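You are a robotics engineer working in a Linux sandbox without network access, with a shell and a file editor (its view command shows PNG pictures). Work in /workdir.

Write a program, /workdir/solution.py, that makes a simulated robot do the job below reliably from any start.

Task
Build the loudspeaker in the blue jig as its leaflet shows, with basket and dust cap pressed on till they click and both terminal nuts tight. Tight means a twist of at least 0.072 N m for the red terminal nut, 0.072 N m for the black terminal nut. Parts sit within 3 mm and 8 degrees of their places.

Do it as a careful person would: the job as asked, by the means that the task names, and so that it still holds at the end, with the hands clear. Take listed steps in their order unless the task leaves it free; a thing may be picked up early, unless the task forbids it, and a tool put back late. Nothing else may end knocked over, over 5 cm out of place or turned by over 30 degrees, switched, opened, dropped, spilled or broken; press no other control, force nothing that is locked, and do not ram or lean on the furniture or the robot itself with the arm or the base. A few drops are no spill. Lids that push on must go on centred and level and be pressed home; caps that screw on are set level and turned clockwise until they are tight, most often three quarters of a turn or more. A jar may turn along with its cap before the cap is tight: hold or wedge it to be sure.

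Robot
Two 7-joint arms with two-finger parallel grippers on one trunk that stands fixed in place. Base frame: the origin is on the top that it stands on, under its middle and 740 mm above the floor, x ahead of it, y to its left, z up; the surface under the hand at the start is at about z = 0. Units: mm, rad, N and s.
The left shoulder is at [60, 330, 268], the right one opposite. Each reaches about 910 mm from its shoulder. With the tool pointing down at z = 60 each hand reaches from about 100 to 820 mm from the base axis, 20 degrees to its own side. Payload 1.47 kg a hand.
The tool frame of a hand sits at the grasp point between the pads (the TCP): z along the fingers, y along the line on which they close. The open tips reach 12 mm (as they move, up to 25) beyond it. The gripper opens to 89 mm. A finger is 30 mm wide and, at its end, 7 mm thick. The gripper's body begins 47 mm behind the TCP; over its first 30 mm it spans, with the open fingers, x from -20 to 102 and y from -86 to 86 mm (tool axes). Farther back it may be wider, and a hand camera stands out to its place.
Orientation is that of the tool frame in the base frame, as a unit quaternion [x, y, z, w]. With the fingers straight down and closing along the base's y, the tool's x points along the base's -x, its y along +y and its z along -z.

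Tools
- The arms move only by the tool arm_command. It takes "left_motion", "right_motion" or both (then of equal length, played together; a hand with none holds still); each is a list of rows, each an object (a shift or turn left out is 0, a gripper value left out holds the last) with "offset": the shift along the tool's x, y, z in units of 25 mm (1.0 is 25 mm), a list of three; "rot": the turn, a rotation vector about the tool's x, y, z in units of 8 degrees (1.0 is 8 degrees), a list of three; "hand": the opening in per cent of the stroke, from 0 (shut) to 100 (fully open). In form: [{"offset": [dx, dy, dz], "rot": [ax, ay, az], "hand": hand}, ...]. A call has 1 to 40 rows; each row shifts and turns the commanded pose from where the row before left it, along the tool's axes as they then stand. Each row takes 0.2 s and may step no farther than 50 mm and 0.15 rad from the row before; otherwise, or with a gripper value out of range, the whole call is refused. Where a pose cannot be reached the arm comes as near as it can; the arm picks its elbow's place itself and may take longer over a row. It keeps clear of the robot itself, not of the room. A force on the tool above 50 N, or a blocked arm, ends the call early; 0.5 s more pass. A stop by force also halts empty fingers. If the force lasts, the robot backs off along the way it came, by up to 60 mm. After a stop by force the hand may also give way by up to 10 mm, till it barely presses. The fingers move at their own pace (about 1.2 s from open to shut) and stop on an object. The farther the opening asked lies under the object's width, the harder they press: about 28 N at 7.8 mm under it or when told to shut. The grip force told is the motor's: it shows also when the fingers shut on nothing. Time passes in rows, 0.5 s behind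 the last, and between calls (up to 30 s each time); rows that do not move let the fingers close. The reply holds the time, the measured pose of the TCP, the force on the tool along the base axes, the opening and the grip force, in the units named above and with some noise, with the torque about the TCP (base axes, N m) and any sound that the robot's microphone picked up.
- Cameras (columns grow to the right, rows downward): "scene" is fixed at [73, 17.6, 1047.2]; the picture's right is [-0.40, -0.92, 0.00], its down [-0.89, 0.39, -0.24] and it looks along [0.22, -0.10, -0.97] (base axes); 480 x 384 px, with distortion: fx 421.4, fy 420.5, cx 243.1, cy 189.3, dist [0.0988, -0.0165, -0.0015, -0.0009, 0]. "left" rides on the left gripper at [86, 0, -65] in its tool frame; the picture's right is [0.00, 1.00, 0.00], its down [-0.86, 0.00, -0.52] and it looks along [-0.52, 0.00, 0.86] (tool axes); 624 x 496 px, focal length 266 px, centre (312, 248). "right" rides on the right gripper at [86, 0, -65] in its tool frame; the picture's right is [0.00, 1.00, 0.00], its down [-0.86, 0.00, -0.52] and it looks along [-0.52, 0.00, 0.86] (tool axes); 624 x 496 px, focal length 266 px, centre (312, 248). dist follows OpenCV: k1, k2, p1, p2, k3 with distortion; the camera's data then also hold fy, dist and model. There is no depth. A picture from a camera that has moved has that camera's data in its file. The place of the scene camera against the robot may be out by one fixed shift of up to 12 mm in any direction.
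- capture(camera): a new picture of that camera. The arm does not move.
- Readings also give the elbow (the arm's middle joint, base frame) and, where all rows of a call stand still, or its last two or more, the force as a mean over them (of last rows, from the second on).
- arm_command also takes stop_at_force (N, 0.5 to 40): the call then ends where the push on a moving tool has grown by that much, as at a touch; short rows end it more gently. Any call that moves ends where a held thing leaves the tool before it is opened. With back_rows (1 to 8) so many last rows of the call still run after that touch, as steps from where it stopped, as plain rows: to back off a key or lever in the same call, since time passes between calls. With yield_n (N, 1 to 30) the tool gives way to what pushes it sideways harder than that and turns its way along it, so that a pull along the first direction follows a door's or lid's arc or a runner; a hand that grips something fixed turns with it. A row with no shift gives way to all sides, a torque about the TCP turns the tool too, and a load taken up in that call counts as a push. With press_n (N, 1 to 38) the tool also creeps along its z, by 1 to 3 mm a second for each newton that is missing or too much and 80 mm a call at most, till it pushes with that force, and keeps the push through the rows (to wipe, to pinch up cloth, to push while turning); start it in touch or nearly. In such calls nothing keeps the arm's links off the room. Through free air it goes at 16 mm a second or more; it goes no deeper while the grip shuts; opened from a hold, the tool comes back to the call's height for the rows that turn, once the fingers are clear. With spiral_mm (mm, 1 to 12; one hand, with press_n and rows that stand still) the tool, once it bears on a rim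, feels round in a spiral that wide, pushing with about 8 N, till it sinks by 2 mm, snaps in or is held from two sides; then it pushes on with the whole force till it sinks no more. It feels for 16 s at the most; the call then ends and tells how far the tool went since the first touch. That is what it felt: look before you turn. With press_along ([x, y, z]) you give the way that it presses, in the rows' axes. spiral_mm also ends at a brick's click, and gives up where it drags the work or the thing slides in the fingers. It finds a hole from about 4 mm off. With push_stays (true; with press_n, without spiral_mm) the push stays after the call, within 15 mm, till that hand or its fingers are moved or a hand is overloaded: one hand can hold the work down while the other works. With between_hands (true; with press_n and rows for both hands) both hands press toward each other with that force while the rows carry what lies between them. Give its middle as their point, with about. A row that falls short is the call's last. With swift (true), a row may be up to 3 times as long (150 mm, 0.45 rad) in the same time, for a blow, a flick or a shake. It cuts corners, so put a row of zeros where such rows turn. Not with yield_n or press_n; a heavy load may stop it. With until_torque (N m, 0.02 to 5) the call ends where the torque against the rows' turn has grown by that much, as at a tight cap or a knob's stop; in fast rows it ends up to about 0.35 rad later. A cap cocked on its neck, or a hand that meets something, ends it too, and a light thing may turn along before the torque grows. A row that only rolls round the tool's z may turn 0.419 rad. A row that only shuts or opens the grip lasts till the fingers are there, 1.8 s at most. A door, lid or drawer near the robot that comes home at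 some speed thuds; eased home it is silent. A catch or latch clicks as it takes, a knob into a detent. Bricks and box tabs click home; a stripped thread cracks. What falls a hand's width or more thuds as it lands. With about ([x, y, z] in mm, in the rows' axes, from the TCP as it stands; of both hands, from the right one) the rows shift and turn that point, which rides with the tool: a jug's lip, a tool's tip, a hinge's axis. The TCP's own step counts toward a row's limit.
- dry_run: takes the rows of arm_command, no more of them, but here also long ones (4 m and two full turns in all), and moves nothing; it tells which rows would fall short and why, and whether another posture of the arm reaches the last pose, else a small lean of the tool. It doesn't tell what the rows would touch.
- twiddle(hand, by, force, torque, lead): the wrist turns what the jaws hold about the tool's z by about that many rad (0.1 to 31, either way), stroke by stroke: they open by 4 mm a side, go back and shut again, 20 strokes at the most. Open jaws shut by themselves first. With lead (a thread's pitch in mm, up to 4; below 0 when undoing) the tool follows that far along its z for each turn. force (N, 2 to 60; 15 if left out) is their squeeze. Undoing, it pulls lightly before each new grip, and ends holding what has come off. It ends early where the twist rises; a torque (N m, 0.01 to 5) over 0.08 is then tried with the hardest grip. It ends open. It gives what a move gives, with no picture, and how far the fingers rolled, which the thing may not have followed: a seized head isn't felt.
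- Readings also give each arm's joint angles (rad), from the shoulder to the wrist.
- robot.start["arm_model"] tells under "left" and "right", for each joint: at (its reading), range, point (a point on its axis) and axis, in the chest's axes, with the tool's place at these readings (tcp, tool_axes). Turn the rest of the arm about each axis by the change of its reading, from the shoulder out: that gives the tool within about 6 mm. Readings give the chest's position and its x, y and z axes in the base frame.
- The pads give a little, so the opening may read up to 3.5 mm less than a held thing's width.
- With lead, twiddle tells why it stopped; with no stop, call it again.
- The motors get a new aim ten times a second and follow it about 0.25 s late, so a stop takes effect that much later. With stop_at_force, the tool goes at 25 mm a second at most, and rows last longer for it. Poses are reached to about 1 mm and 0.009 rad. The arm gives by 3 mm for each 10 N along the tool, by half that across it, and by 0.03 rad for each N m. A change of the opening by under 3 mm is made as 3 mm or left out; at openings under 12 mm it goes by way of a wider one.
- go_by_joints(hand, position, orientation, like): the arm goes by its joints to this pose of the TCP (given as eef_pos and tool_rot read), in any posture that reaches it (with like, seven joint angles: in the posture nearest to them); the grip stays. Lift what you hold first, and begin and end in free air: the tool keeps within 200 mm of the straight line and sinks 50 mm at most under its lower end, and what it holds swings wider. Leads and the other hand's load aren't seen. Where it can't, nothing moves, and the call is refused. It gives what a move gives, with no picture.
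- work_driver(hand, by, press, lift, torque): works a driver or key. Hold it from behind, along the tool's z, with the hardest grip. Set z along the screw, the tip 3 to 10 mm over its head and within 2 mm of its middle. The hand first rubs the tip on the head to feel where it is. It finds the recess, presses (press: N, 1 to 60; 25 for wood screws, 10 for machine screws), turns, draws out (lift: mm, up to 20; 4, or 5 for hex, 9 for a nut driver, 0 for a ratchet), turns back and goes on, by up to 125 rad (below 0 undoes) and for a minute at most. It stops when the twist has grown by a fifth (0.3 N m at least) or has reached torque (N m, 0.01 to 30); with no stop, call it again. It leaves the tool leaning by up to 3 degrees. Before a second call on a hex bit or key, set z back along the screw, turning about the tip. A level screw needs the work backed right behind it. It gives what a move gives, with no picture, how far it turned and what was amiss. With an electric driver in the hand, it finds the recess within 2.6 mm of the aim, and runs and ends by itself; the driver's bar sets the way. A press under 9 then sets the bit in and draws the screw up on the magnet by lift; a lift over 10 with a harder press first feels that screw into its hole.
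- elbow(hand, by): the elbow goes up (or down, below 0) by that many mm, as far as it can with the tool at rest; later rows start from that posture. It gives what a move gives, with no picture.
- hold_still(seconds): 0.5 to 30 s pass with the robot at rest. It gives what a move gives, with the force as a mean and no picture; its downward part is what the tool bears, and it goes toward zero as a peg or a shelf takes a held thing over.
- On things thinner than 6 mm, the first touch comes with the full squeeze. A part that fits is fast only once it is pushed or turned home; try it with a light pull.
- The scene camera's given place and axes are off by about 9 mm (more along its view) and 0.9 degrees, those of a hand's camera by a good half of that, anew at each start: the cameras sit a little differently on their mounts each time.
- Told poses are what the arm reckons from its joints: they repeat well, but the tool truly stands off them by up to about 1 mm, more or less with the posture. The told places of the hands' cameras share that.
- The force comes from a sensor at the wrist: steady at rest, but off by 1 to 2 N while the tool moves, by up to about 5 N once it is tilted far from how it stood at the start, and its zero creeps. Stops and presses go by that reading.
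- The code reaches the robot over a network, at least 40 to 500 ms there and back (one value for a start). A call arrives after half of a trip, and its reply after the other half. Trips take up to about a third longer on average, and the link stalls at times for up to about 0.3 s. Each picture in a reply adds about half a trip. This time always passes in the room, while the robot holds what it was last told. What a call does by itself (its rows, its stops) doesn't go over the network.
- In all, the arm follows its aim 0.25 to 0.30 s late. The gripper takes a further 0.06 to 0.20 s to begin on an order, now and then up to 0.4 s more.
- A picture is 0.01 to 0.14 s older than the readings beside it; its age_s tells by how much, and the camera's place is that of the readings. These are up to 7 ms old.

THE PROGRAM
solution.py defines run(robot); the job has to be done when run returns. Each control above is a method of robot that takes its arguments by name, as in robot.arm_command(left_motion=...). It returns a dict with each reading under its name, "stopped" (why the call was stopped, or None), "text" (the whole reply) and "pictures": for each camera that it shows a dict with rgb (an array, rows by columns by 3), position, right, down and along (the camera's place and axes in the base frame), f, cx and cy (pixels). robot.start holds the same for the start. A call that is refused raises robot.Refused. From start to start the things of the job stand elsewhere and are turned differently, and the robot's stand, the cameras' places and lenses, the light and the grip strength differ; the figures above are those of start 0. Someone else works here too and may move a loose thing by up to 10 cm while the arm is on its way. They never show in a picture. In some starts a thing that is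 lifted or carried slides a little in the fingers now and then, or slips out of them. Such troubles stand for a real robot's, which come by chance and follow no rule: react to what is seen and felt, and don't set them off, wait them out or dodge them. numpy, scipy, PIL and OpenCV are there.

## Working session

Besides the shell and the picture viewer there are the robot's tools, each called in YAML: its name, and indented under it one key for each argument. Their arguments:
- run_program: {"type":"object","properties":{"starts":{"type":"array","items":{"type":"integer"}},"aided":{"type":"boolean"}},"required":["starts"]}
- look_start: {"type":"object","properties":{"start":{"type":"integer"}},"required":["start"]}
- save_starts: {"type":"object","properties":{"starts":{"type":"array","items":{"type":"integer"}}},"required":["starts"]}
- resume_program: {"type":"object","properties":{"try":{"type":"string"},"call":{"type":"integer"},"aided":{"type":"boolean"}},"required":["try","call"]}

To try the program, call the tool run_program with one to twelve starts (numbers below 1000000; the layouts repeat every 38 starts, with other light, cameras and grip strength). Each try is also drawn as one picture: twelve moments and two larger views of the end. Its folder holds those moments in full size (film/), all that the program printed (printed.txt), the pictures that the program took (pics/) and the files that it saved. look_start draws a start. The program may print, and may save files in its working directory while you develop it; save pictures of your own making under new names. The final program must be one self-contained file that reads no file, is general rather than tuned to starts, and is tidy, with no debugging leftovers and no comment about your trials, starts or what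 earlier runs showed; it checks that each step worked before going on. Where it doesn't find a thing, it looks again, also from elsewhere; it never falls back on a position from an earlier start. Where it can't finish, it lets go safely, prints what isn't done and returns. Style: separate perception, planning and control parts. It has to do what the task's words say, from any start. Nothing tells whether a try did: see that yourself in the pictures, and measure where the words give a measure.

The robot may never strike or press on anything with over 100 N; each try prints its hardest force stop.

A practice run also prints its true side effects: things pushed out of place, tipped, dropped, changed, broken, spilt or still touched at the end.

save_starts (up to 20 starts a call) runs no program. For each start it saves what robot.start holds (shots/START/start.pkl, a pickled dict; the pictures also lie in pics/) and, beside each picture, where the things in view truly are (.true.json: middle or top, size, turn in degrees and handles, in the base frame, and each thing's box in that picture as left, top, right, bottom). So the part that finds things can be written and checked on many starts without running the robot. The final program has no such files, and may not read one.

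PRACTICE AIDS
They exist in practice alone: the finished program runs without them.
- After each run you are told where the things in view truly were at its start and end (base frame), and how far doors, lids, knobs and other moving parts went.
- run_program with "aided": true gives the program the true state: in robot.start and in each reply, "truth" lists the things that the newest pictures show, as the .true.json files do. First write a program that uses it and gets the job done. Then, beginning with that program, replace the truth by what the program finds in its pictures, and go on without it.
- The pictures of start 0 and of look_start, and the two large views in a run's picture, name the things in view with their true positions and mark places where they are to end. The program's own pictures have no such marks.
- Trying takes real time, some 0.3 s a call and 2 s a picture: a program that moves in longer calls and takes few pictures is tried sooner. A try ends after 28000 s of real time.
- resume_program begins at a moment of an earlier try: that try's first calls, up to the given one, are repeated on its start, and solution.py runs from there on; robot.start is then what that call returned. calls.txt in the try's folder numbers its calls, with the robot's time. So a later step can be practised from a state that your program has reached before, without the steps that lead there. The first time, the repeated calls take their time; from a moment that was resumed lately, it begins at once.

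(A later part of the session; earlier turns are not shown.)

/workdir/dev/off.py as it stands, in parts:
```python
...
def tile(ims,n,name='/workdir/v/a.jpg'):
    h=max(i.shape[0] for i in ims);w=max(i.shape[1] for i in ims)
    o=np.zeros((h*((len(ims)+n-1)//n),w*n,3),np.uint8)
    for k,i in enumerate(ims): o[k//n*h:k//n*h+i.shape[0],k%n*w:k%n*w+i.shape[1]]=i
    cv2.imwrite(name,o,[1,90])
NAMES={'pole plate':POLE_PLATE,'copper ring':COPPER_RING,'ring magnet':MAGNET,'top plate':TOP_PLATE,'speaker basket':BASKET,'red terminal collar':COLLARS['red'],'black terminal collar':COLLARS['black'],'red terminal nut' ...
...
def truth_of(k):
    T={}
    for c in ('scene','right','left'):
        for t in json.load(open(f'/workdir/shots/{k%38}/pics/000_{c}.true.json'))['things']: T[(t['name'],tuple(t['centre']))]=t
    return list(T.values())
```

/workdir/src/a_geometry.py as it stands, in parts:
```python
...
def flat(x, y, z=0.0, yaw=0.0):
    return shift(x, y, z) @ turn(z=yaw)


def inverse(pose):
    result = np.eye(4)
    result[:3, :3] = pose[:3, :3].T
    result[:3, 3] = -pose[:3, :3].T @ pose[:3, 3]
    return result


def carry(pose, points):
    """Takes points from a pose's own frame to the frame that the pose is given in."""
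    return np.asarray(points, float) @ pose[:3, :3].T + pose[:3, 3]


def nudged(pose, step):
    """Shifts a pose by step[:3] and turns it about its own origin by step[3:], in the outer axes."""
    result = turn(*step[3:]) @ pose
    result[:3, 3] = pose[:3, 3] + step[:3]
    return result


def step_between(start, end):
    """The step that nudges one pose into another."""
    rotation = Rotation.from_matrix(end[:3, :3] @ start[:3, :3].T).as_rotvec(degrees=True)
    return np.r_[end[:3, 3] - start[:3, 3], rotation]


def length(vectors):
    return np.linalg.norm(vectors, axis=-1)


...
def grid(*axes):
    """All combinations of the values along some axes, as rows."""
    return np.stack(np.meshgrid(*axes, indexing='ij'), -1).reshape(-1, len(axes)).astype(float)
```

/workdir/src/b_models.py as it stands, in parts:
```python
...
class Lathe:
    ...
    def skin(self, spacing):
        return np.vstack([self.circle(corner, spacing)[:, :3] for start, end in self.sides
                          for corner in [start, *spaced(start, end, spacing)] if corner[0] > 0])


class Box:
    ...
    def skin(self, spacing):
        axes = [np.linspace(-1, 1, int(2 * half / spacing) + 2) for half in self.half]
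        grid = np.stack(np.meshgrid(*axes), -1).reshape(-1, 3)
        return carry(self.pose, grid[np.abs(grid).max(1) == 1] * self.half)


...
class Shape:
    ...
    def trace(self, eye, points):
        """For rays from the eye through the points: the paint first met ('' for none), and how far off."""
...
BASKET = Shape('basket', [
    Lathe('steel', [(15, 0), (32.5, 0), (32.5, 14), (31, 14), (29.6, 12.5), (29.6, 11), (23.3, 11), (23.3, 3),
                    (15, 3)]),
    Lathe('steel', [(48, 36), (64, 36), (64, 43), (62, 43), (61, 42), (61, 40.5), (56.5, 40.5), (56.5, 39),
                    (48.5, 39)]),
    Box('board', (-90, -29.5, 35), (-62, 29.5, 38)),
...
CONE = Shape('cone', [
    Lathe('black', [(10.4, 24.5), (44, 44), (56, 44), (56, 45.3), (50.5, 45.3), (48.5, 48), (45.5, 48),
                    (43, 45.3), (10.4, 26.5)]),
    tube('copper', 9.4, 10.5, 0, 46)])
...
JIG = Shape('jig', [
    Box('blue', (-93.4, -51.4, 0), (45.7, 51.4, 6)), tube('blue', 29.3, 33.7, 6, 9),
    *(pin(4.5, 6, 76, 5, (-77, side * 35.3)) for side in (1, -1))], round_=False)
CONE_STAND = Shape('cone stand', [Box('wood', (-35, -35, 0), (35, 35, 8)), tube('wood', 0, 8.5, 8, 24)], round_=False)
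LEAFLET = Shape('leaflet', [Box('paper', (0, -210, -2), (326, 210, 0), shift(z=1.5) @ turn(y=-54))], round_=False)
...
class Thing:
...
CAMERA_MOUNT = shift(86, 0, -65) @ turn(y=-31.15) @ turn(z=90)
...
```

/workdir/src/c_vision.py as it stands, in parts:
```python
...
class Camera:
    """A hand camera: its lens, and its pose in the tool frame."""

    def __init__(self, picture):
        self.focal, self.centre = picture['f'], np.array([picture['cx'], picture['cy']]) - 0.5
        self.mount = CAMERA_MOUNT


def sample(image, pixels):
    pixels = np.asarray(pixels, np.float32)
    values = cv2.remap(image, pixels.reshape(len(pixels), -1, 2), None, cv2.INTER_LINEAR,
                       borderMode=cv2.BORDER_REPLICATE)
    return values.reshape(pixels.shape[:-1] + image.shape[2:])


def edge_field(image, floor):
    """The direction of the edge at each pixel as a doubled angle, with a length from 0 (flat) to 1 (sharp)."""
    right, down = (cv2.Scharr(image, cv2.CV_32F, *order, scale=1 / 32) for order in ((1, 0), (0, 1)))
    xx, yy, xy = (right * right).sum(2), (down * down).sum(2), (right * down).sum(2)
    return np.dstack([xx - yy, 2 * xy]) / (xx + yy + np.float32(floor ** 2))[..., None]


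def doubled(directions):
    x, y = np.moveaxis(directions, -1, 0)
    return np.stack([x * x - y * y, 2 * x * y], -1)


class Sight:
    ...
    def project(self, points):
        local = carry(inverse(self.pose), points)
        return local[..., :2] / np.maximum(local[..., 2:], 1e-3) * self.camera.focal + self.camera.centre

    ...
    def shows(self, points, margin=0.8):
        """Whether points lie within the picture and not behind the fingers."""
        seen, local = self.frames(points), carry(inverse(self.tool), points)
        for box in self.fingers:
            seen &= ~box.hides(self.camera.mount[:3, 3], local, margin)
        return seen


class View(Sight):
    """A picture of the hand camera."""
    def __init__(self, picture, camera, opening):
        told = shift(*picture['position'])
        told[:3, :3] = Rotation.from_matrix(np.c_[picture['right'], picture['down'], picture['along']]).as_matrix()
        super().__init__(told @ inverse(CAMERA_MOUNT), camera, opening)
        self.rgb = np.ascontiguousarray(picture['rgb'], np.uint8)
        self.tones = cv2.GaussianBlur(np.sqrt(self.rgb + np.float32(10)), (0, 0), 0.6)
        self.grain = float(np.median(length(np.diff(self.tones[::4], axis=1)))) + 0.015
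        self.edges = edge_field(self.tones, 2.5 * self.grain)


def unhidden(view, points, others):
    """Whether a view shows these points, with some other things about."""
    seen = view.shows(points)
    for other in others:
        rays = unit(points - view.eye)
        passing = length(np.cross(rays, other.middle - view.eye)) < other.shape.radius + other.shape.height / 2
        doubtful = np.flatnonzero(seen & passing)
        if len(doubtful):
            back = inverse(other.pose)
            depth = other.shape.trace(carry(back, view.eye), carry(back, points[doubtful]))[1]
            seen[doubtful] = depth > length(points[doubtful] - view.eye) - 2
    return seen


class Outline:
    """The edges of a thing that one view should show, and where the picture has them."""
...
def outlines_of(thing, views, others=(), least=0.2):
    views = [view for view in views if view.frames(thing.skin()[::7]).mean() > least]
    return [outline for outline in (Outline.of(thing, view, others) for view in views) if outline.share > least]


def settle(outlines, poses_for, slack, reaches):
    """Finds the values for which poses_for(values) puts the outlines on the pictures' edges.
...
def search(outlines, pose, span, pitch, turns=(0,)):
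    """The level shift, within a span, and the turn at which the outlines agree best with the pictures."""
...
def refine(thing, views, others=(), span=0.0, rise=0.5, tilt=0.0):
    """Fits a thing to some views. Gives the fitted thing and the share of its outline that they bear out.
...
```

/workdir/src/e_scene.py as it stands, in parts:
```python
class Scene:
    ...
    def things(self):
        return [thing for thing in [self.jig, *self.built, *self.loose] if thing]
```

run_program:
  starts: [0,5,14,24,26,33,66,69,18]
  aided: true

```text
start 0: the program ran to its end; ended at 96 s after 62 calls; force stops 0; side effects: none; picture: runs/011_start0/film.png
truly, at the start (base frame, mm): pole plate middle [240.0, 29.0, 11.0], turned 51.0 degrees; copper ring middle [498.0, -86.0, 3.0], turned 72.0 degrees; ring magnet middle [448.0, 63.0, 6.0], turned -177.0 degrees; top plate middle [176.0, -175.0, 6.0], turned 107.0 degrees; black terminal collar middle [285.0, -262.0, 4.0], turned 87.0 degrees; yellow spider middle [190.0, -253.0, 4.0], turned 1.0 degrees; speaker cone middle [349.0, -366.0, 24.0], turned 25.0 degrees; gasket segment middle [363.0, -472.0, 5.0], turned 7.0 degrees; gasket segment middle [237.0, -354.0, 5.0], turned 70.0 degrees; gasket segment middle [227.0, -429.0, 5.0], turned -1.0 degrees; gasket segment middle [348.0, -262.0, 5.0], turned -176.0 degrees; speaker basket middle [402.0, 196.0, 29.0], turned -84.0 degrees; red terminal nut middle [330.0, -52.0, 6.0], turned 47.0 degrees; black terminal nut middle [271.0, -211.0, 6.0], turned -49.0 degrees; dust cap middle [260.0, -47.0, 7.0], turned -137.0 degrees; cone stand middle [490.0, -380.0, 12.0], turned -90.0 degrees
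truly, at the end (base frame, mm): pole plate middle [240.0, 29.0, 11.0], turned 51.0 degrees; copper ring middle [498.0, -86.0, 3.0], turned 72.0 degrees; ring magnet middle [448.0, 63.0, 6.0], turned -177.0 degrees; top plate middle [176.0, -175.0, 6.0], turned 107.0 degrees; red terminal collar middle [373.0, -376.0, 4.0], turned -39.0 degrees; black terminal collar middle [285.0, -262.0, 4.0], turned 87.0 degrees; yellow spider middle [190.0, -253.0, 4.0], turned 1.0 degrees; speaker cone middle [349.0, -366.0, 24.0], turned 25.0 degrees; gasket segment middle [363.0, -472.0, 5.0], turned 7.0 degrees; gasket segment middle [237.0, -354.0, 5.0], turned 70.0 degrees; gasket segment middle [227.0, -429.0, 5.0], turned -1.0 degrees; gasket segment middle [348.0, -262.0, 5.0], turned -176.0 degrees; speaker basket middle [402.0, 196.0, 29.0], turned -84.0 degrees; red terminal nut middle [330.0, -52.0, 6.0], turned 47.0 degrees; black terminal nut middle [271.0, -211.0, 6.0], turned -49.0 degrees; dust cap middle [260.0, -47.0, 7.0], turned -137.0 degrees
wall -494.0 jig [ 379. -132.    0.] 0.9
survey [ 84.6875      82.66666667 190.        ] a move was refused: it found no way there; nothing moved
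survey [ 84.6875     164.88888889 300.        ] a move was refused: it found no way there; nothing moved
t 95.4 5.534490619

start 5: the program ran to its end; ended at 111 s after 63 calls; force stops 0; side effects: none; picture: runs/011_start5/film.png
truly, at the start (base frame, mm): copper ring middle [214.0, 58.0, 3.0], turned -111.0 degrees; ring magnet middle [222.0, 133.0, 6.0], turned -25.0 degrees; top plate middle [187.0, -19.0, 6.0], turned -166.0 degrees; red terminal collar middle [362.0, -348.0, 4.0], turned 131.0 degrees; black terminal collar middle [255.0, -119.0, 4.0], turned 124.0 degrees; yellow spider middle [413.0, -259.0, 4.0], turned -91.0 degrees; speaker cone middle [391.0, -226.0, 25.0], turned -67.0 degrees; gasket segment middle [167.0, -161.0, 5.0], turned 162.0 degrees; gasket segment middle [467.0, -42.0, 5.0], turned 122.0 degrees; gasket segment middle [213.0, -428.0, 5.0], turned 119.0 degrees; gasket segment middle [280.0, -292.0, 5.0], turned -96.0 degrees; speaker basket middle [355.0, 145.0, 29.0], turned -169.0 degrees; red terminal nut middle [334.0, -395.0, 6.0], turned 1.0 degrees; black terminal nut middle [343.0, -42.0, 6.0], turned 162.0 degrees; dust cap middle [255.0, -63.0, 7.0], turned 173.0 degrees; loudspeaker leaflet middle [641.0, -74.0, 133.0], turned -89.0 degrees
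truly, at the end (base frame, mm): pole plate middle [159.0, -267.0, 11.0], turned 96.0 degrees; copper ring middle [214.0, 58.0, 3.0], turned -111.0 degrees; ring magnet middle [222.0, 133.0, 6.0], turned -25.0 degrees; top plate middle [187.0, -19.0, 6.0], turned -166.0 degrees; red terminal collar middle [362.0, -348.0, 4.0], turned 131.0 degrees; black terminal collar middle [255.0, -119.0, 4.0], turned 124.0 degrees; yellow spider middle [413.0, -259.0, 4.0], turned -91.0 degrees; speaker cone middle [391.0, -226.0, 25.0], turned -67.0 degrees; gasket segment middle [167.0, -161.0, 5.0], turned 162.0 degrees; gasket segment middle [467.0, -42.0, 5.0], turned 122.0 degrees; gasket segment middle [213.0, -428.0, 5.0], turned 119.0 degrees; gasket segment middle [280.0, -292.0, 5.0], turned -96.0 degrees; speaker basket middle [355.0, 145.0, 29.0], turned -169.0 degrees; red terminal nut middle [334.0, -395.0, 6.0], turned 1.0 degrees; black terminal nut middle [343.0, -42.0, 6.0], turned 162.0 degrees; dust cap middle [255.0, -63.0, 7.0], turned 173.0 degrees
wall -500.0 jig [ 385. -136.    0.] 0.79
survey [ 84.6875     158.88888889 300.        ] a move was refused: it found no way there; nothing moved
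t 110.5 5.441462038

start 14: the program ran to its end; ended at 94 s after 64 calls; force stops 0; side effects: none; picture: runs/011_start14/film.png
truly, at the start (base frame, mm): pole plate middle [191.0, -289.0, 11.0], turned 21.0 degrees; copper ring middle [404.0, -20.0, 3.0], turned -27.0 degrees; ring magnet middle [254.0, -187.0, 6.0], turned -145.0 degrees; top plate middle [206.0, -543.0, 6.0], turned -12.0 degrees; red terminal collar middle [306.0, -577.0, 4.0], turned -126.0 degrees; black terminal collar middle [369.0, -284.0, 4.0], turned -121.0 degrees; yellow spider middle [70.0, -532.0, 4.0], turned 25.0 degrees; speaker cone middle [365.0, -342.0, 30.0], turned 111.0 degrees; gasket segment middle [2.0, -450.0, 5.0], turned 155.0 degrees; gasket segment middle [352.0, -644.0, 5.0], turned -77.0 degrees; gasket segment middle [363.0, -502.0, 5.0], turned -2.0 degrees; gasket segment middle [441.0, -371.0, 5.0], turned -62.0 degrees; speaker basket middle [400.0, -188.0, 29.0], turned -92.0 degrees; red terminal nut middle [109.0, -448.0, 6.0], turned 146.0 degrees; black terminal nut middle [275.0, -504.0, 6.0], turned -154.0 degrees; dust cap middle [215.0, -609.0, 7.0], turned -17.0 degrees
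truly, at the end (base frame, mm): pole plate middle [191.0, -289.0, 11.0], turned 21.0 degrees; copper ring middle [404.0, -20.0, 3.0], turned -27.0 degrees; ring magnet middle [254.0, -187.0, 6.0], turned -145.0 degrees; top plate middle [206.0, -543.0, 6.0], turned -12.0 degrees; red terminal collar middle [306.0, -577.0, 4.0], turned -126.0 degrees; black terminal collar middle [369.0, -284.0, 4.0], turned -121.0 degrees; yellow spider middle [70.0, -532.0, 4.0], turned 25.0 degrees; speaker cone middle [365.0, -342.0, 30.0], turned 111.0 degrees; gasket segment middle [2.0, -450.0, 5.0], turned 155.0 degrees; gasket segment middle [352.0, -644.0, 5.0], turned -77.0 degrees; gasket segment middle [363.0, -502.0, 5.0], turned -2.0 degrees; gasket segment middle [441.0, -371.0, 5.0], turned -62.0 degrees; speaker basket middle [400.0, -188.0, 29.0], turned -92.0 degrees; black terminal nut middle [275.0, -504.0, 6.0], turned -154.0 degrees; dust cap middle [215.0, -609.0, 7.0], turned -17.0 degrees; cone stand middle [440.0, -630.0, 12.0], turned -90.0 degrees
wall -750.0 jig [ 336. -388.    0.] 0.78
t 93.4 4.856257729

start 24: the program ran to its end; ended at 114 s after 53 calls; force stops 0; side effects: none; picture: runs/011_start24/film.png
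truly, at the start (base frame, mm): pole plate middle [332.0, -44.0, 11.0], turned -60.0 degrees; copper ring middle [232.0, 61.0, 3.0], turned -136.0 degrees; ring magnet middle [171.0, 139.0, 6.0], turned -37.0 degrees; top plate middle [261.0, -349.0, 6.0], turned 122.0 degrees; red terminal collar middle [425.0, -271.0, 4.0], turned 50.0 degrees; black terminal collar middle [316.0, -280.0, 4.0], turned -118.0 degrees; yellow spider middle [159.0, -177.0, 4.0], turned 135.0 degrees; speaker cone middle [372.0, -473.0, 25.0], turned -65.0 degrees; gasket segment middle [168.0, -248.0, 5.0], turned -1.0 degrees; gasket segment middle [56.0, -244.0, 5.0], turned 176.0 degrees; gasket segment middle [457.0, -200.0, 5.0], turned 96.0 degrees; speaker basket middle [435.0, 133.0, 29.0], turned -65.0 degrees; red terminal nut middle [255.0, -73.0, 6.0], turned 27.0 degrees; black terminal nut middle [270.0, -423.0, 6.0], turned 74.0 degrees; dust cap middle [435.0, -55.0, 7.0], turned -1.0 degrees; loudspeaker leaflet middle [589.0, -185.0, 133.0], turned -90.0 degrees
truly, at the end (base frame, mm): pole plate middle [332.0, -44.0, 11.0], turned -60.0 degrees; copper ring middle [232.0, 61.0, 3.0], turned -136.0 degrees; ring magnet middle [171.0, 139.0, 6.0], turned -37.0 degrees; red terminal collar middle [425.0, -271.0, 4.0], turned 50.0 degrees; speaker cone middle [372.0, -473.0, 25.0], turned -65.0 degrees; gasket segment middle [168.0, -248.0, 5.0], turned -1.0 degrees; gasket segment middle [56.0, -244.0, 5.0], turned 176.0 degrees; gasket segment middle [457.0, -200.0, 5.0], turned 96.0 degrees; speaker basket middle [435.0, 133.0, 29.0], turned -65.0 degrees; red terminal nut middle [255.0, -73.0, 6.0], turned 27.0 degrees; dust cap middle [435.0, -55.0, 7.0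], turned -1.0 degrees; orange washer middle [200.0, 255.0, 3.0], turned -90.0 degrees; orange washer middle [240.0, 255.0, 3.0], turned -90.0 degrees; orange washer middle [200.0, 300.0, 3.0], turned -90.0 degrees; brass thumb nut middle [280.0, 255.0, 6.0], turned -90.0 degrees; square woofer middle [325.0, 390.0, 28.0], turned -90.0 degrees
wall -542.0 jig [ 344. -192.   -0.] 0.62
survey [ 83.125      116.88888889 300.        ] a move was refused: it found no way there; nothing moved
survey [  83.125 -212.     300.   ] there is no clear way for the arm
t 113.2 5.362339418

start 26: the program ran to its end; ended at 127 s after 59 calls; force stops 0; side effects: none; picture: runs/011_start26/film.png
truly, at the start (base frame, mm): pole plate middle [93.0, -157.0, 11.0], turned 43.0 degrees; copper ring middle [304.0, 2.0, 3.0], turned 121.0 degrees; ring magnet middle [226.0, -83.0, 6.0], turned -54.0 degrees; top plate middle [172.0, -258.0, 6.0], turned 166.0 degrees; red terminal collar middle [509.0, -118.0, 4.0], turned -97.0 degrees; black terminal collar middle [367.0, -329.0, 4.0], turned -116.0 degrees; yellow spider middle [434.0, -81.0, 4.0], turned -61.0 degrees; speaker cone middle [401.0, -164.0, 25.0], turned 54.0 degrees; gasket segment middle [261.0, -274.0, 5.0], turned -45.0 degrees; gasket segment middle [349.0, -407.0, 5.0], turned 80.0 degrees; gasket segment middle [161.0, -349.0, 5.0], turned 73.0 degrees; gasket segment middle [406.0, -495.0, 5.0], turned 74.0 degrees; speaker basket middle [499.0, 83.0, 29.0], turned 115.0 degrees; red terminal nut middle [464.0, -319.0, 6.0], turned -166.0 degrees; black terminal nut middle [330.0, -527.0, 6.0], turned -139.0 degrees; dust cap middle [234.0, -463.0, 7.0], turned 72.0 degrees
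truly, at the end (base frame, mm): pole plate middle [93.0, -157.0, 11.0], turned 43.0 degrees; copper ring middle [304.0, 2.0, 3.0], turned 121.0 degrees; ring magnet middle [226.0, -83.0, 6.0], turned -54.0 degrees; top plate middle [172.0, -258.0, 6.0], turned 166.0 degrees; red terminal collar middle [509.0, -118.0, 4.0], turned -97.0 degrees; black terminal collar middle [367.0, -329.0, 4.0], turned -116.0 degrees; yellow spider middle [434.0, -81.0, 4.0], turned -61.0 degrees; speaker cone middle [401.0, -164.0, 25.0], turned 54.0 degrees; gasket segment middle [261.0, -274.0, 5.0], turned -45.0 degrees; gasket segment middle [349.0, -407.0, 5.0], turned 80.0 degrees; gasket segment middle [161.0, -349.0, 5.0], turned 73.0 degrees; gasket segment middle [406.0, -495.0, 5.0], turned 74.0 degrees; speaker basket middle [499.0, 83.0, 29.0], turned 115.0 degrees; red terminal nut middle [464.0, -319.0, 6.0], turned -166.0 degrees; black terminal nut middle [330.0, -527.0, 6.0], turned -139.0 degrees; dust cap middle [234.0, -463.0, 7.0], turned 72.0 degrees
wall -598.0 jig [ 382. -234.    0.] 0.88
t 126.0 5.285686739

start 33: the program ran to its end; ended at 112 s after 62 calls; force stops 0; side effects: none; picture: runs/011_start33/film.png
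truly, at the start (base frame, mm): pole plate middle [331.0, -75.0, 11.0], turned -110.0 degrees; copper ring middle [340.0, 104.0, 3.0], turned 120.0 degrees; ring magnet middle [140.0, -156.0, 6.0], turned -108.0 degrees; top plate middle [272.0, 70.0, 6.0], turned -89.0 degrees; red terminal collar middle [263.0, -463.0, 4.0], turned -51.0 degrees; black terminal collar middle [213.0, -93.0, 4.0], turned 37.0 degrees; yellow spider middle [320.0, -384.0, 4.0], turned 10.0 degrees; speaker cone middle [370.0, -293.0, 30.0], turned -11.0 degrees; gasket segment middle [182.0, -280.0, 5.0], turned 40.0 degrees; gasket segment middle [170.0, -484.0, 5.0], turned 47.0 degrees; gasket segment middle [387.0, -489.0, 5.0], turned 86.0 degrees; gasket segment middle [345.0, -570.0, 5.0], turned 172.0 degrees; speaker basket middle [467.0, -5.0, 29.0], turned -90.0 degrees; red terminal nut middle [474.0, -565.0, 6.0], turned -80.0 degrees; black terminal nut middle [334.0, -487.0, 6.0], turned 164.0 degrees; dust cap middle [245.0, -173.0, 7.0], turned -180.0 degrees
truly, at the end (base frame, mm): pole plate middle [331.0, -75.0, 11.0], turned -110.0 degrees; copper ring middle [340.0, 104.0, 3.0], turned 120.0 degrees; ring magnet middle [140.0, -156.0, 6.0], turned -108.0 degrees; red terminal collar middle [263.0, -463.0, 4.0], turned -51.0 degrees; black terminal collar middle [213.0, -93.0, 4.0], turned 37.0 degrees; yellow spider middle [320.0, -384.0, 4.0], turned 10.0 degrees; speaker cone middle [370.0, -293.0, 30.0], turned -11.0 degrees; gasket segment middle [182.0, -280.0, 5.0], turned 40.0 degrees; gasket segment middle [387.0, -489.0, 5.0], turned 86.0 degrees; gasket segment middle [345.0, -570.0, 5.0], turned 172.0 degrees; speaker basket middle [467.0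, -5.0, 29.0], turned -90.0 degrees; red terminal nut middle [474.0, -565.0, 6.0], turned -80.0 degrees; black terminal nut middle [334.0, -487.0, 6.0], turned 164.0 degrees; dust cap middle [245.0, -173.0, 7.0], turned -180.0 degrees; cone stand middle [490.0, -480.0, 12.0], turned -90.0 degrees; loudspeaker leaflet middle [648.0, -213.0, 133.0], turned -89.0 degrees
wall -592.0 jig [ 396. -242.   -0.] 0.66
t 111.4 5.629346338

start 66: the program ran to its end; ended at 106 s after 61 calls; force stops 0; side effects: none; picture: runs/011_start66/film.png
truly, at the start (base frame, mm): pole plate middle [221.0, 208.0, 11.0], turned 63.0 degrees; copper ring middle [244.0, 116.0, 3.0], turned 34.0 degrees; ring magnet middle [446.0, 140.0, 6.0], turned 157.0 degrees; top plate middle [163.0, -49.0, 6.0], turned 118.0 degrees; red terminal collar middle [474.0, -164.0, 4.0], turned 64.0 degrees; black terminal collar middle [317.0, 39.0, 4.0], turned 39.0 degrees; yellow spider middle [356.0, -253.0, 4.0], turned -94.0 degrees; speaker cone middle [254.0, -382.0, 24.0], turned -35.0 degrees; gasket segment middle [166.0, -157.0, 5.0], turned -167.0 degrees; gasket segment middle [615.0, -456.0, 5.0], turned 171.0 degrees; gasket segment middle [405.0, -436.0, 5.0], turned -82.0 degrees; gasket segment middle [257.0, -300.0, 5.0], turned 133.0 degrees; speaker basket middle [426.0, -12.0, 29.0], turned -3.0 degrees; red terminal nut middle [249.0, -84.0, 6.0], turned -119.0 degrees; black terminal nut middle [618.0, -374.0, 6.0], turned 99.0 degrees; dust cap middle [250.0, -137.0, 7.0], turned 67.0 degrees
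truly, at the end (base frame, mm): pole plate middle [221.0, 208.0, 11.0], turned 63.0 degrees; copper ring middle [244.0, 116.0, 3.0], turned 34.0 degrees; ring magnet middle [446.0, 140.0, 6.0], turned 157.0 degrees; top plate middle [163.0, -49.0, 6.0], turned 118.0 degrees; red terminal collar middle [474.0, -164.0, 4.0], turned 64.0 degrees; black terminal collar middle [317.0, 39.0, 4.0], turned 39.0 degrees; yellow spider middle [356.0, -253.0, 4.0], turned -94.0 degrees; speaker cone middle [254.0, -382.0, 24.0], turned -35.0 degrees; gasket segment middle [166.0, -157.0, 5.0], turned -167.0 degrees; gasket segment middle [615.0, -456.0, 5.0], turned 171.0 degrees; gasket segment middle [405.0, -436.0, 5.0], turned -82.0 degrees; gasket segment middle [257.0, -300.0, 5.0], turned 133.0 degrees; speaker basket middle [426.0, -12.0, 29.0], turned -3.0 degrees; red terminal nut middle [249.0, -84.0, 6.0], turned -119.0 degrees; black terminal nut middle [618.0, -374.0, 6.0], turned 99.0 degrees; dust cap middle [250.0, -137.0, 7.0], turned 67.0 degrees
wall -504.0 jig [ 383. -138.    0.] 0.84
survey [ 84.6875     154.88888889 300.        ] a move was refused: it found no way there; nothing moved
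t 106.2 5.522158309

start 69: the program ran to its end; ended at 122 s after 62 calls; force stops 0; side effects: none; picture: runs/011_start69/film.png
truly, at the start (base frame, mm): pole plate middle [126.0, -105.0, 11.0], turned 8.0 degrees; copper ring middle [358.0, -36.0, 3.0], turned -26.0 degrees; ring magnet middle [215.0, 171.0, 6.0], turned -110.0 degrees; top plate middle [239.0, -22.0, 6.0], turned -157.0 degrees; red terminal collar middle [233.0, -347.0, 4.0], turned -141.0 degrees; black terminal collar middle [348.0, -153.0, 4.0], turned -138.0 degrees; yellow spider middle [311.0, -249.0, 4.0], turned 160.0 degrees; speaker cone middle [314.0, -432.0, 24.0], turned 73.0 degrees; gasket segment middle [389.0, -232.0, 5.0], turned -78.0 degrees; gasket segment middle [113.0, -207.0, 5.0], turned 99.0 degrees; gasket segment middle [398.0, -462.0, 5.0], turned -152.0 degrees; speaker basket middle [367.0, 95.0, 29.0], turned -90.0 degrees; red terminal nut middle [162.0, -306.0, 6.0], turned -163.0 degrees; black terminal nut middle [2.0, -74.0, 6.0], turned 35.0 degrees; dust cap middle [196.0, -251.0, 7.0], turned 67.0 degrees; loudspeaker leaflet middle [546.0, -152.0, 133.0], turned -91.0 degrees
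truly, at the end (base frame, mm): pole plate middle [126.0, -105.0, 11.0], turned 8.0 degrees; copper ring middle [358.0, -36.0, 3.0], turned -26.0 degrees; ring magnet middle [215.0, 171.0, 6.0], turned -110.0 degrees; top plate middle [239.0, -22.0, 6.0], turned -157.0 degrees; red terminal collar middle [233.0, -347.0, 4.0], turned -141.0 degrees; black terminal collar middle [348.0, -153.0, 4.0], turned -138.0 degrees; yellow spider middle [311.0, -249.0, 4.0], turned 160.0 degrees; speaker cone middle [314.0, -432.0, 24.0], turned 73.0 degrees; gasket segment middle [389.0, -232.0, 5.0], turned -78.0 degrees; gasket segment middle [113.0, -207.0, 5.0], turned 99.0 degrees; gasket segment middle [398.0, -462.0, 5.0], turned -152.0 degrees; speaker basket middle [367.0, 95.0, 29.0], turned -90.0 degrees; red terminal nut middle [162.0, -306.0, 6.0], turned -163.0 degrees; black terminal nut middle [2.0, -74.0, 6.0], turned 35.0 degrees; dust cap middle [196.0, -251.0, 7.0], turned 67.0 degrees; square woofer middle [275.0, 440.0, 28.0], turned -90.0 degrees
wall -492.0 jig [ 286. -129.   -0.] 0.9
survey [ 83.92857143 166.88888889 300.        ] a move was refused: it found no way there; nothing moved
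t 121.4 5.138980009

start 18: the program ran to its end; ended at 96 s after 57 calls; force stops 0; side effects: none; picture: runs/011_start18/film.png
truly, at the start (base frame, mm): pole plate middle [167.0, 25.0, 11.0], turned -144.0 degrees; copper ring middle [100.0, -170.0, 3.0], turned 75.0 degrees; ring magnet middle [301.0, 82.0, 6.0], turned 124.0 degrees; top plate middle [392.0, -56.0, 6.0], turned 114.0 degrees; red terminal collar middle [460.0, -349.0, 4.0], turned 14.0 degrees; black terminal collar middle [558.0, -487.0, 4.0], turned -44.0 degrees; yellow spider middle [417.0, -152.0, 4.0], turned 83.0 degrees; speaker cone middle [324.0, -391.0, 24.0], turned 167.0 degrees; gasket segment middle [181.0, -207.0, 5.0], turned 62.0 degrees; gasket segment middle [212.0, -361.0, 5.0], turned -119.0 degrees; gasket segment middle [412.0, -524.0, 5.0], turned 92.0 degrees; speaker basket middle [500.0, 93.0, 29.0], turned 103.0 degrees; red terminal nut middle [319.0, -142.0, 6.0], turned 153.0 degrees; black terminal nut middle [208.0, -87.0, 6.0], turned -21.0 degrees; dust cap middle [506.0, -206.0, 7.0], turned 108.0 degrees; cone stand middle [490.0, -480.0, 12.0], turned -90.0 degrees
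truly, at the end (base frame, mm): pole plate middle [167.0, 25.0, 11.0], turned -144.0 degrees; copper ring middle [100.0, -170.0, 3.0], turned 75.0 degrees; ring magnet middle [301.0, 82.0, 6.0], turned 124.0 degrees; top plate middle [392.0, -56.0, 6.0], turned 114.0 degrees; red terminal collar middle [460.0, -349.0, 4.0], turned 14.0 degrees; black terminal collar middle [558.0, -487.0, 4.0], turned -44.0 degrees; yellow spider middle [417.0, -152.0, 4.0], turned 83.0 degrees; speaker cone middle [324.0, -391.0, 24.0], turned 167.0 degrees; gasket segment middle [270.0, -540.0, 5.0], turned -37.0 degrees; gasket segment middle [181.0, -207.0, 5.0], turned 62.0 degrees; gasket segment middle [212.0, -361.0, 5.0], turned -119.0 degrees; gasket segment middle [412.0, -524.0, 5.0], turned 92.0 degrees; speaker basket middle [500.0, 93.0, 29.0], turned 103.0 degrees; red terminal nut middle [319.0, -142.0, 6.0], turned 153.0 degrees; black terminal nut middle [208.0, -87.0, 6.0], turned -21.0 degrees; dust cap middle [506.0, -206.0, 7.0], turned 108.0 degrees
wall -598.0 jig [ 379. -235.    0.] 0.69
t 96.2 5.06252739
```

```bash
cd /workdir && cat >> dev/off.py <<'E'
def load(d):
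    S=pickle.load(open(d+'/shots.pkl','rb'));cam=Camera(S[0]);V=[View(s,cam,s['w']) for s in S];T={}
    for s,v in zip(S,V):
        v.tag=s['tag']
        for t in s.get('truth') or []: T[(t['name'],tuple(t['centre']))]=t
    for t in truth_of(int(d.split('start')[-1])): T[(t['name'],tuple(t['centre']))]=t
    return V,cam,list(T.values())
DS=sorted(glob.glob('/workdir/runs/011_*'))+['/workdir/runs/010_start3','/workdir/runs/010_start25']
E
python -c "
exec(open('dev/off.py').read())
V,cam,T=load('runs/011_start26')
tile([cv2.resize(v.rgb[...,::-1],None,fx=.5,fy=.5,interpolation=cv2.INTER_AREA) for v in V[1:21]],5)
print([(t['name'],t['centre'],t['size'],t['tilt']) for t in T if t['name'] not in NAMES or t['tilt']])
"
```

```text
[('speaker cone', [401.0, -164.0, 25.0], [112.0, 112.0, 48.0], 45)]
```

View /workdir/v/a.jpg

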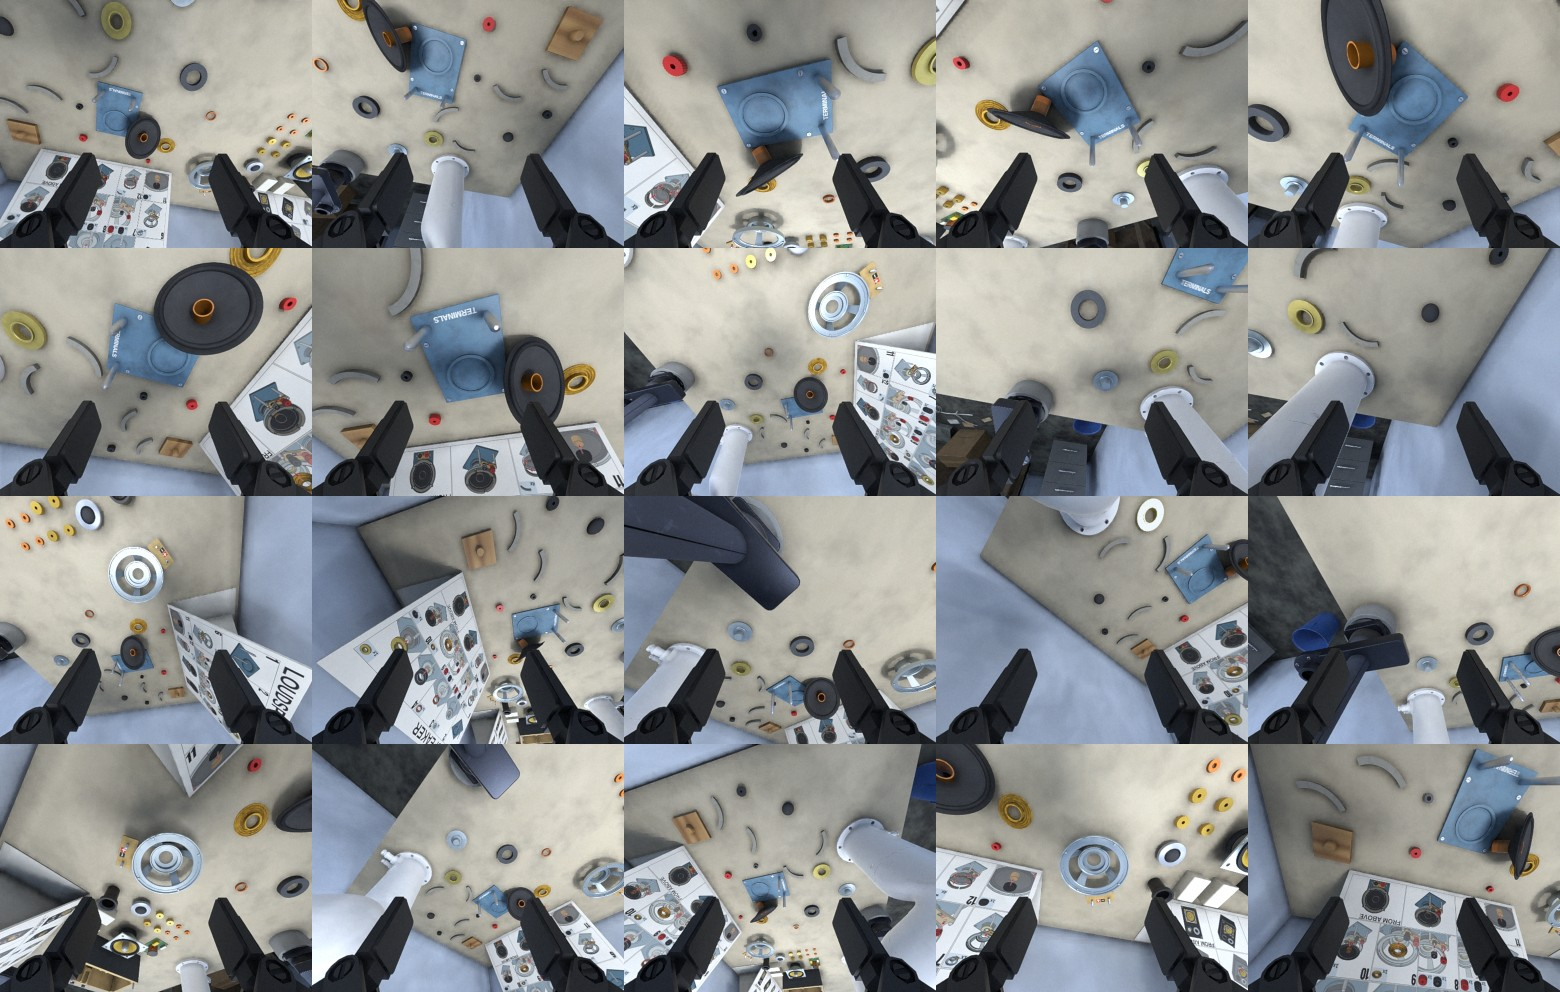

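```bash
cd /workdir && python - <<'E'
p='/workdir/src/c_vision.py';s=open(p).read()
s=s.replace('''    """A hand camera: its lens, and its pose in the tool frame."""''','''    """A hand camera: its lens, its pose in the tool frame, and the hue that it gives the table."""''').replace('''        self.mount = CAMERA_MOUNT
''','''        self.mount, self.table_hue = CAMERA_MOUNT, None
''')
s=s.replace('''        self.edges = edge_field(self.tones, 2.5 * self.grain)
''','''        self.edges = edge_field(self.tones, 2.5 * self.grain)
        self.tints = self.against_table(tints_of(self.tones))

    def against_table(self, tints):
        """Takes the table's hue and its brightness nearby off the tints, and with them the light's cast."""
        if self.camera.table_hue is None:
            spots = grid(range(130, 440, 6), range(-460, 0, 6), [0])
            hues = sample(tints, self.project(spots[self.shows(spots, 4)]))[:, :2]
            self.camera.table_hue = np.median(hues[hues[:, 0] < np.percentile(hues[:, 0], 20) + 0.05], 0)
        tints[..., :2] -= self.camera.table_hue
        small = cv2.resize(tints, None, fx=1 / 8, fy=1 / 8, interpolation=cv2.INTER_AREA)
        table = np.float32(length(small[..., :2]) < 0.07) + 1e-4
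        level = cv2.GaussianBlur(small[..., 2] * table, (0, 0), 3) / cv2.GaussianBlur(table, (0, 0), 3)
        wide = cv2.GaussianBlur(small[..., 2] * table, (0, 0), 15) / cv2.GaussianBlur(table, (0, 0), 15)
        level = wide + (level - wide) * np.minimum(5 * cv2.GaussianBlur(table, (0, 0), 3), 1)
        tints[..., 2] -= cv2.resize(level, tints.shape[1::-1])
        return tints
''')
s=s.replace('''def doubled(''','''def tints_of(tones):
    """How blue, how green and how bright each pixel is, on logarithmic scales."""
    return 2 * np.log(tones) @ np.float32([[-1, -0.5, 1 / 3], [0, 1, 1 / 3], [1, -0.5, 1 / 3]])


def doubled(''')
s+='''def calibrate(camera, things, views, reaches):
    """Finds where the camera sits on the hand, and where some things stand, so that all the views agree."""
    pairs = [(index, outline) for index, thing in enumerate(things) for outline in outlines_of(thing, views, least=0.5)]
    mount, poses = camera.mount, [thing.pose for thing in things]

    def poses_for(values):
        camera.mount = nudged(mount, values[:6])
        for thing, pose, step in zip(things, poses, values[6:].reshape(-1, 6)):
            thing.pose = nudged(pose, step)
        return [things[index].pose for index, _ in pairs]

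    slack = [5, 5, 5, 1, 1, 1] + [value for thing in things for value in (5, 5, 0.3, 0, 0, 3 * (not thing.shape.round))]
    poses_for(settle([outline for _, outline in pairs], poses_for, slack, reaches))


'''
open(p,'w').write(s)
E
cat > dev/t6.py <<'E'
exec(open('/workdir/dev/off.py').read())
from collections import defaultdict
A=defaultdict(list);CAL={}
for d in DS:
    V,cam,T=load(d);j=[float(x) for x in re.search(r'jig \[(.*?)\]',open(d+'/printed.txt').read())[1].split()]
    jig=Thing(JIG,flat(*j));t=time.time()
    calibrate(cam,[jig],[v for v in V if v.tag=='cal'],(24,20,16,12,8,5,3,2,1.5));m1=step_between(CAMERA_MOUNT,cam.mount)
    calibrate(cam,[jig],V[:8],(6,4,3,2,1.5));m2=step_between(CAMERA_MOUNT,cam.mount)
    th=[x for x in map(true_thing,T) if x and not x.tilt and x.shape not in (LEAFLET,CONE_STAND)];P0=[x.pose for x in th]
    calibrate(cam,[jig]+th,V,(4,3,2,1.5));m3=step_between(CAMERA_MOUNT,cam.mount);E=np.array([step_between(a,x.pose) for a,x in zip(P0,th)])
    print(d[-8:],m1,m2,m3,jig.place,round(refine(jig,V[3:8])[1],2),'err',E.mean(0)[:3],E.std(0)[:3],round(time.time()-t,1))
    CAL[d]=(cam.mount,jig.pose)
    for v in V:
        sp=grid(range(130,440,12),range(-460,0,12),[0]);sp=sp[v.shows(sp,4)]
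        if len(sp)>200: A['table',''].append(np.median(sample(v.tints,v.project(sp)),0))
        for x in th+[jig]+[x for x in map(true_thing,T) if x and x.shape in (LEAFLET,CONE_STAND)]:
            P=x.shape.skin[np.random.permutation(len(x.shape.skin))[:60]];W=carry(x.pose,P)
            if unhidden(v,W,[o for o in th if o is not x and o.shape in (CONE,BASKET)]).mean()<(.9 if x.shape is not LEAFLET else .3) or length(x.place-v.eye)>450: continue
            k=v.shows(W);P=P[k];W=W[k]
            pa=x.shape.trace(carry(inverse(x.pose),v.eye),P)[0] if x.shape is not LEAFLET else np.array(['paper']*len(P));c=sample(v.tints,v.project(W))
            for p in set(pa)-{''}:
                if (pa==p).sum()>4: A[x.shape.name,p].append(np.median(c[pa==p],0))
pickle.dump(CAL,open('dev/cal.pkl','wb'))
for k,a in sorted(A.items()): print('%-26s'%(k[0]+' '+k[1]),len(a),*np.percentile(a,[3,50,97],axis=0).T)
E
python dev/t6.py
```

```text
1_start0 [-0.95 -3.5   2.88 -0.01 -1.18  0.15] [-1.78 -3.41  1.85 -0.07 -0.83  0.35] [-1.55 -3.28  1.56  0.01 -0.85  0.33] [ 385.95 -135.17   -0.19] 0.84 err [ 1.02 -0.25  0.01] [0.4  0.41 0.28] 3.8
_start14 [-0.67  1.18 -0.32 -0.29  0.14 -0.04] [ 0.03  1.04 -0.42 -0.29 -0.02 -0.11] [ 0.31  1.34 -0.68 -0.21 -0.01 -0.08] [ 335.8  -385.46   -0.21] 0.69 err [ 0.69 -0.74  0.01] [0.38 0.48 0.24] 4.3
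_start18 [ 4.78  2.31  9.74  0.41  0.1  -0.03] [ 4.91  2.43  9.86  0.53  0.07 -0.15] [ 4.53  2.19  8.84  0.42  0.25 -0.15] [ 385.47 -233.14   -0.16] 0.85 err [0.35 1.43 0.01] [0.47 0.51 0.33] 4.2
_start24 [  1.86  -0.06 -12.48   0.33  -0.36   0.13] [  1.17  -0.28 -13.08   0.21  -0.14   0.26] [  1.63  -0.26 -13.61   0.26  -0.16   0.18] [ 336.14 -186.06   -0.14] 0.85 err [ 1.08 -1.28  0.  ] [0.31 0.32 0.35] 3.4
_start26 [-2.25  1.01  4.58  0.24 -0.58 -0.08] [-2.71  0.52  3.85  0.23 -0.36 -0.38] [-2.97  0.79  3.69  0.26 -0.28 -0.29] [ 385.1  -235.91   -0.12] 0.79 err [ 0.15 -1.01  0.01] [0.26 0.29 0.26] 3.8
_start33 [13.69 -2.67 -9.02 -0.29 -0.23  0.34] [12.9  -2.17 -9.95 -0.18  0.06  0.48] [ 13.43  -1.86 -10.23  -0.12   0.01   0.5 ] [ 384.99 -234.97   -0.11] 0.77 err [ 0.16 -0.33  0.  ] [0.36 0.32 0.36] 3.3
1_start5 [-2.22  1.52  5.26  0.18 -0.03  0.03] [-2.43  1.66  4.87  0.25  0.1   0.  ] [-2.57  1.35  4.53  0.17  0.21  0.03] [ 385.32 -135.46   -0.26] 0.76 err [ 0.44 -1.21  0.02] [0.28 0.39 0.37] 3.8
_start66 [-2.17  4.11  8.81  0.19 -0.58 -0.21] [-2.73  3.8   8.21 -0.01 -0.34 -0.05] [-2.1   4.08  7.66  0.14 -0.43 -0.1 ] [ 387.14 -135.23    0.27] 0.79 err [ 2.77 -0.73 -0.01] [0.99 0.93 0.48] 3.9
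_start69 [ 1.28 -2.98 -3.12  0.13  0.36  0.04] [ 0.8  -2.42 -3.62  0.24  0.53  0.22] [ 0.73 -2.74 -4.1   0.22  0.62  0.02] [ 284.26 -134.35   -0.12] 0.88 err [-0.61  0.42  0.01] [0.26 0.28 0.28] 4.6
0_start3 [-1.9  -2.23  4.95 -0.15 -0.34  0.04] [-2.24 -1.5   4.41  0.01 -0.17  0.21] [-3.13 -1.51  4.16 -0.03  0.06  0.25] [ 383.24 -335.59   -0.16] 0.89 err [-1.84 -0.71  0.01] [0.47 0.5  0.47] 3.9
_start25 [ 2.35 -3.51  1.21  0.58 -0.36  0.08] [ 2.3  -4.52  1.29  0.58 -0.35 -0.52] [ 2.18 -4.48  0.69  0.57 -0.26 -0.48] [ 384.4  -435.32   -0.1 ] 0.75 err [-0.63 -0.32  0.01] [0.49 0.26 0.37] 3.5
basket board               11 [-0.37 -0.32 -0.13] [0.01 0.05 0.08] [-0.21 -0.05  0.1 ]
basket steel               47 [0.18 0.27 0.32] [-0.03 -0.02 -0.01] [-0.08  0.07  0.34]
black collar black         86 [0.07 0.13 0.24] [-0.04 -0.03 -0.01] [-1.08 -0.83 -0.4 ]
black nut black            86 [0.04 0.17 0.27] [-0.04 -0.03 -0.02] [-1.02 -0.84 -0.18]
cone black                 32 [0.2  0.21 0.25] [-0.06 -0.05 -0.04] [-0.99 -0.86 -0.74]
cone copper                31 [-1.18 -0.71 -0.22] [-0.06  0.01  0.13] [-1.23 -0.86 -0.3 ]
cone stand wood            31 [-0.42 -0.39 -0.3 ] [-0.01  0.02  0.02] [-0.34 -0.23 -0.12]
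copper ring copper         70 [-0.72 -0.54 -0.17] [-0.05 -0.04  0.01] [-0.64 -0.49  0.02]
dust cap black             104 [0.11 0.18 0.25] [-0.05 -0.04 -0.03] [-0.92 -0.83 -0.76]
gasket segment grey        300 [0.06 0.1  0.17] [-0.02 -0.01 -0.01] [-0.36 -0.09  0.02]
jig blue                   85 [0.22 0.54 0.59] [-0.04  0.    0.01] [-0.94 -0.23 -0.1 ]
jig steel                  67 [0.09 0.3  0.49] [-0.03 -0.02 -0.  ] [-0.56 -0.31 -0.05]
leaflet paper              8 [0.13 0.14 0.15] [-0.03 -0.02 -0.02] [-0.1   0.05  0.29]
pole plate steel           77 [0.16 0.26 0.34] [-0.04 -0.02 -0.01] [-0.27  0.01  0.34]
red collar red             76 [-0.91 -0.74 -0.37] [-0.54 -0.46 -0.27] [-0.72 -0.52 -0.25]
red nut red                87 [-0.94 -0.77 -0.4 ] [-0.56 -0.47 -0.28] [-0.78 -0.52 -0.16]
ring magnet black          73 [0.17 0.22 0.25] [-0.04 -0.04 -0.03] [-0.72 -0.53 -0.43]
spider amber               95 [-0.94 -0.87  0.19] [-0.04  0.24  0.25] [-0.87 -0.5  -0.38]
table                      215 [-0.01  0.    0.03] [-0. -0.  0.] [-0.03  0.01  0.02]
top plate brass            97 [-0.39 -0.35  0.13] [-0.01  0.16  0.18] [-0.37 -0.15  0.36]
```

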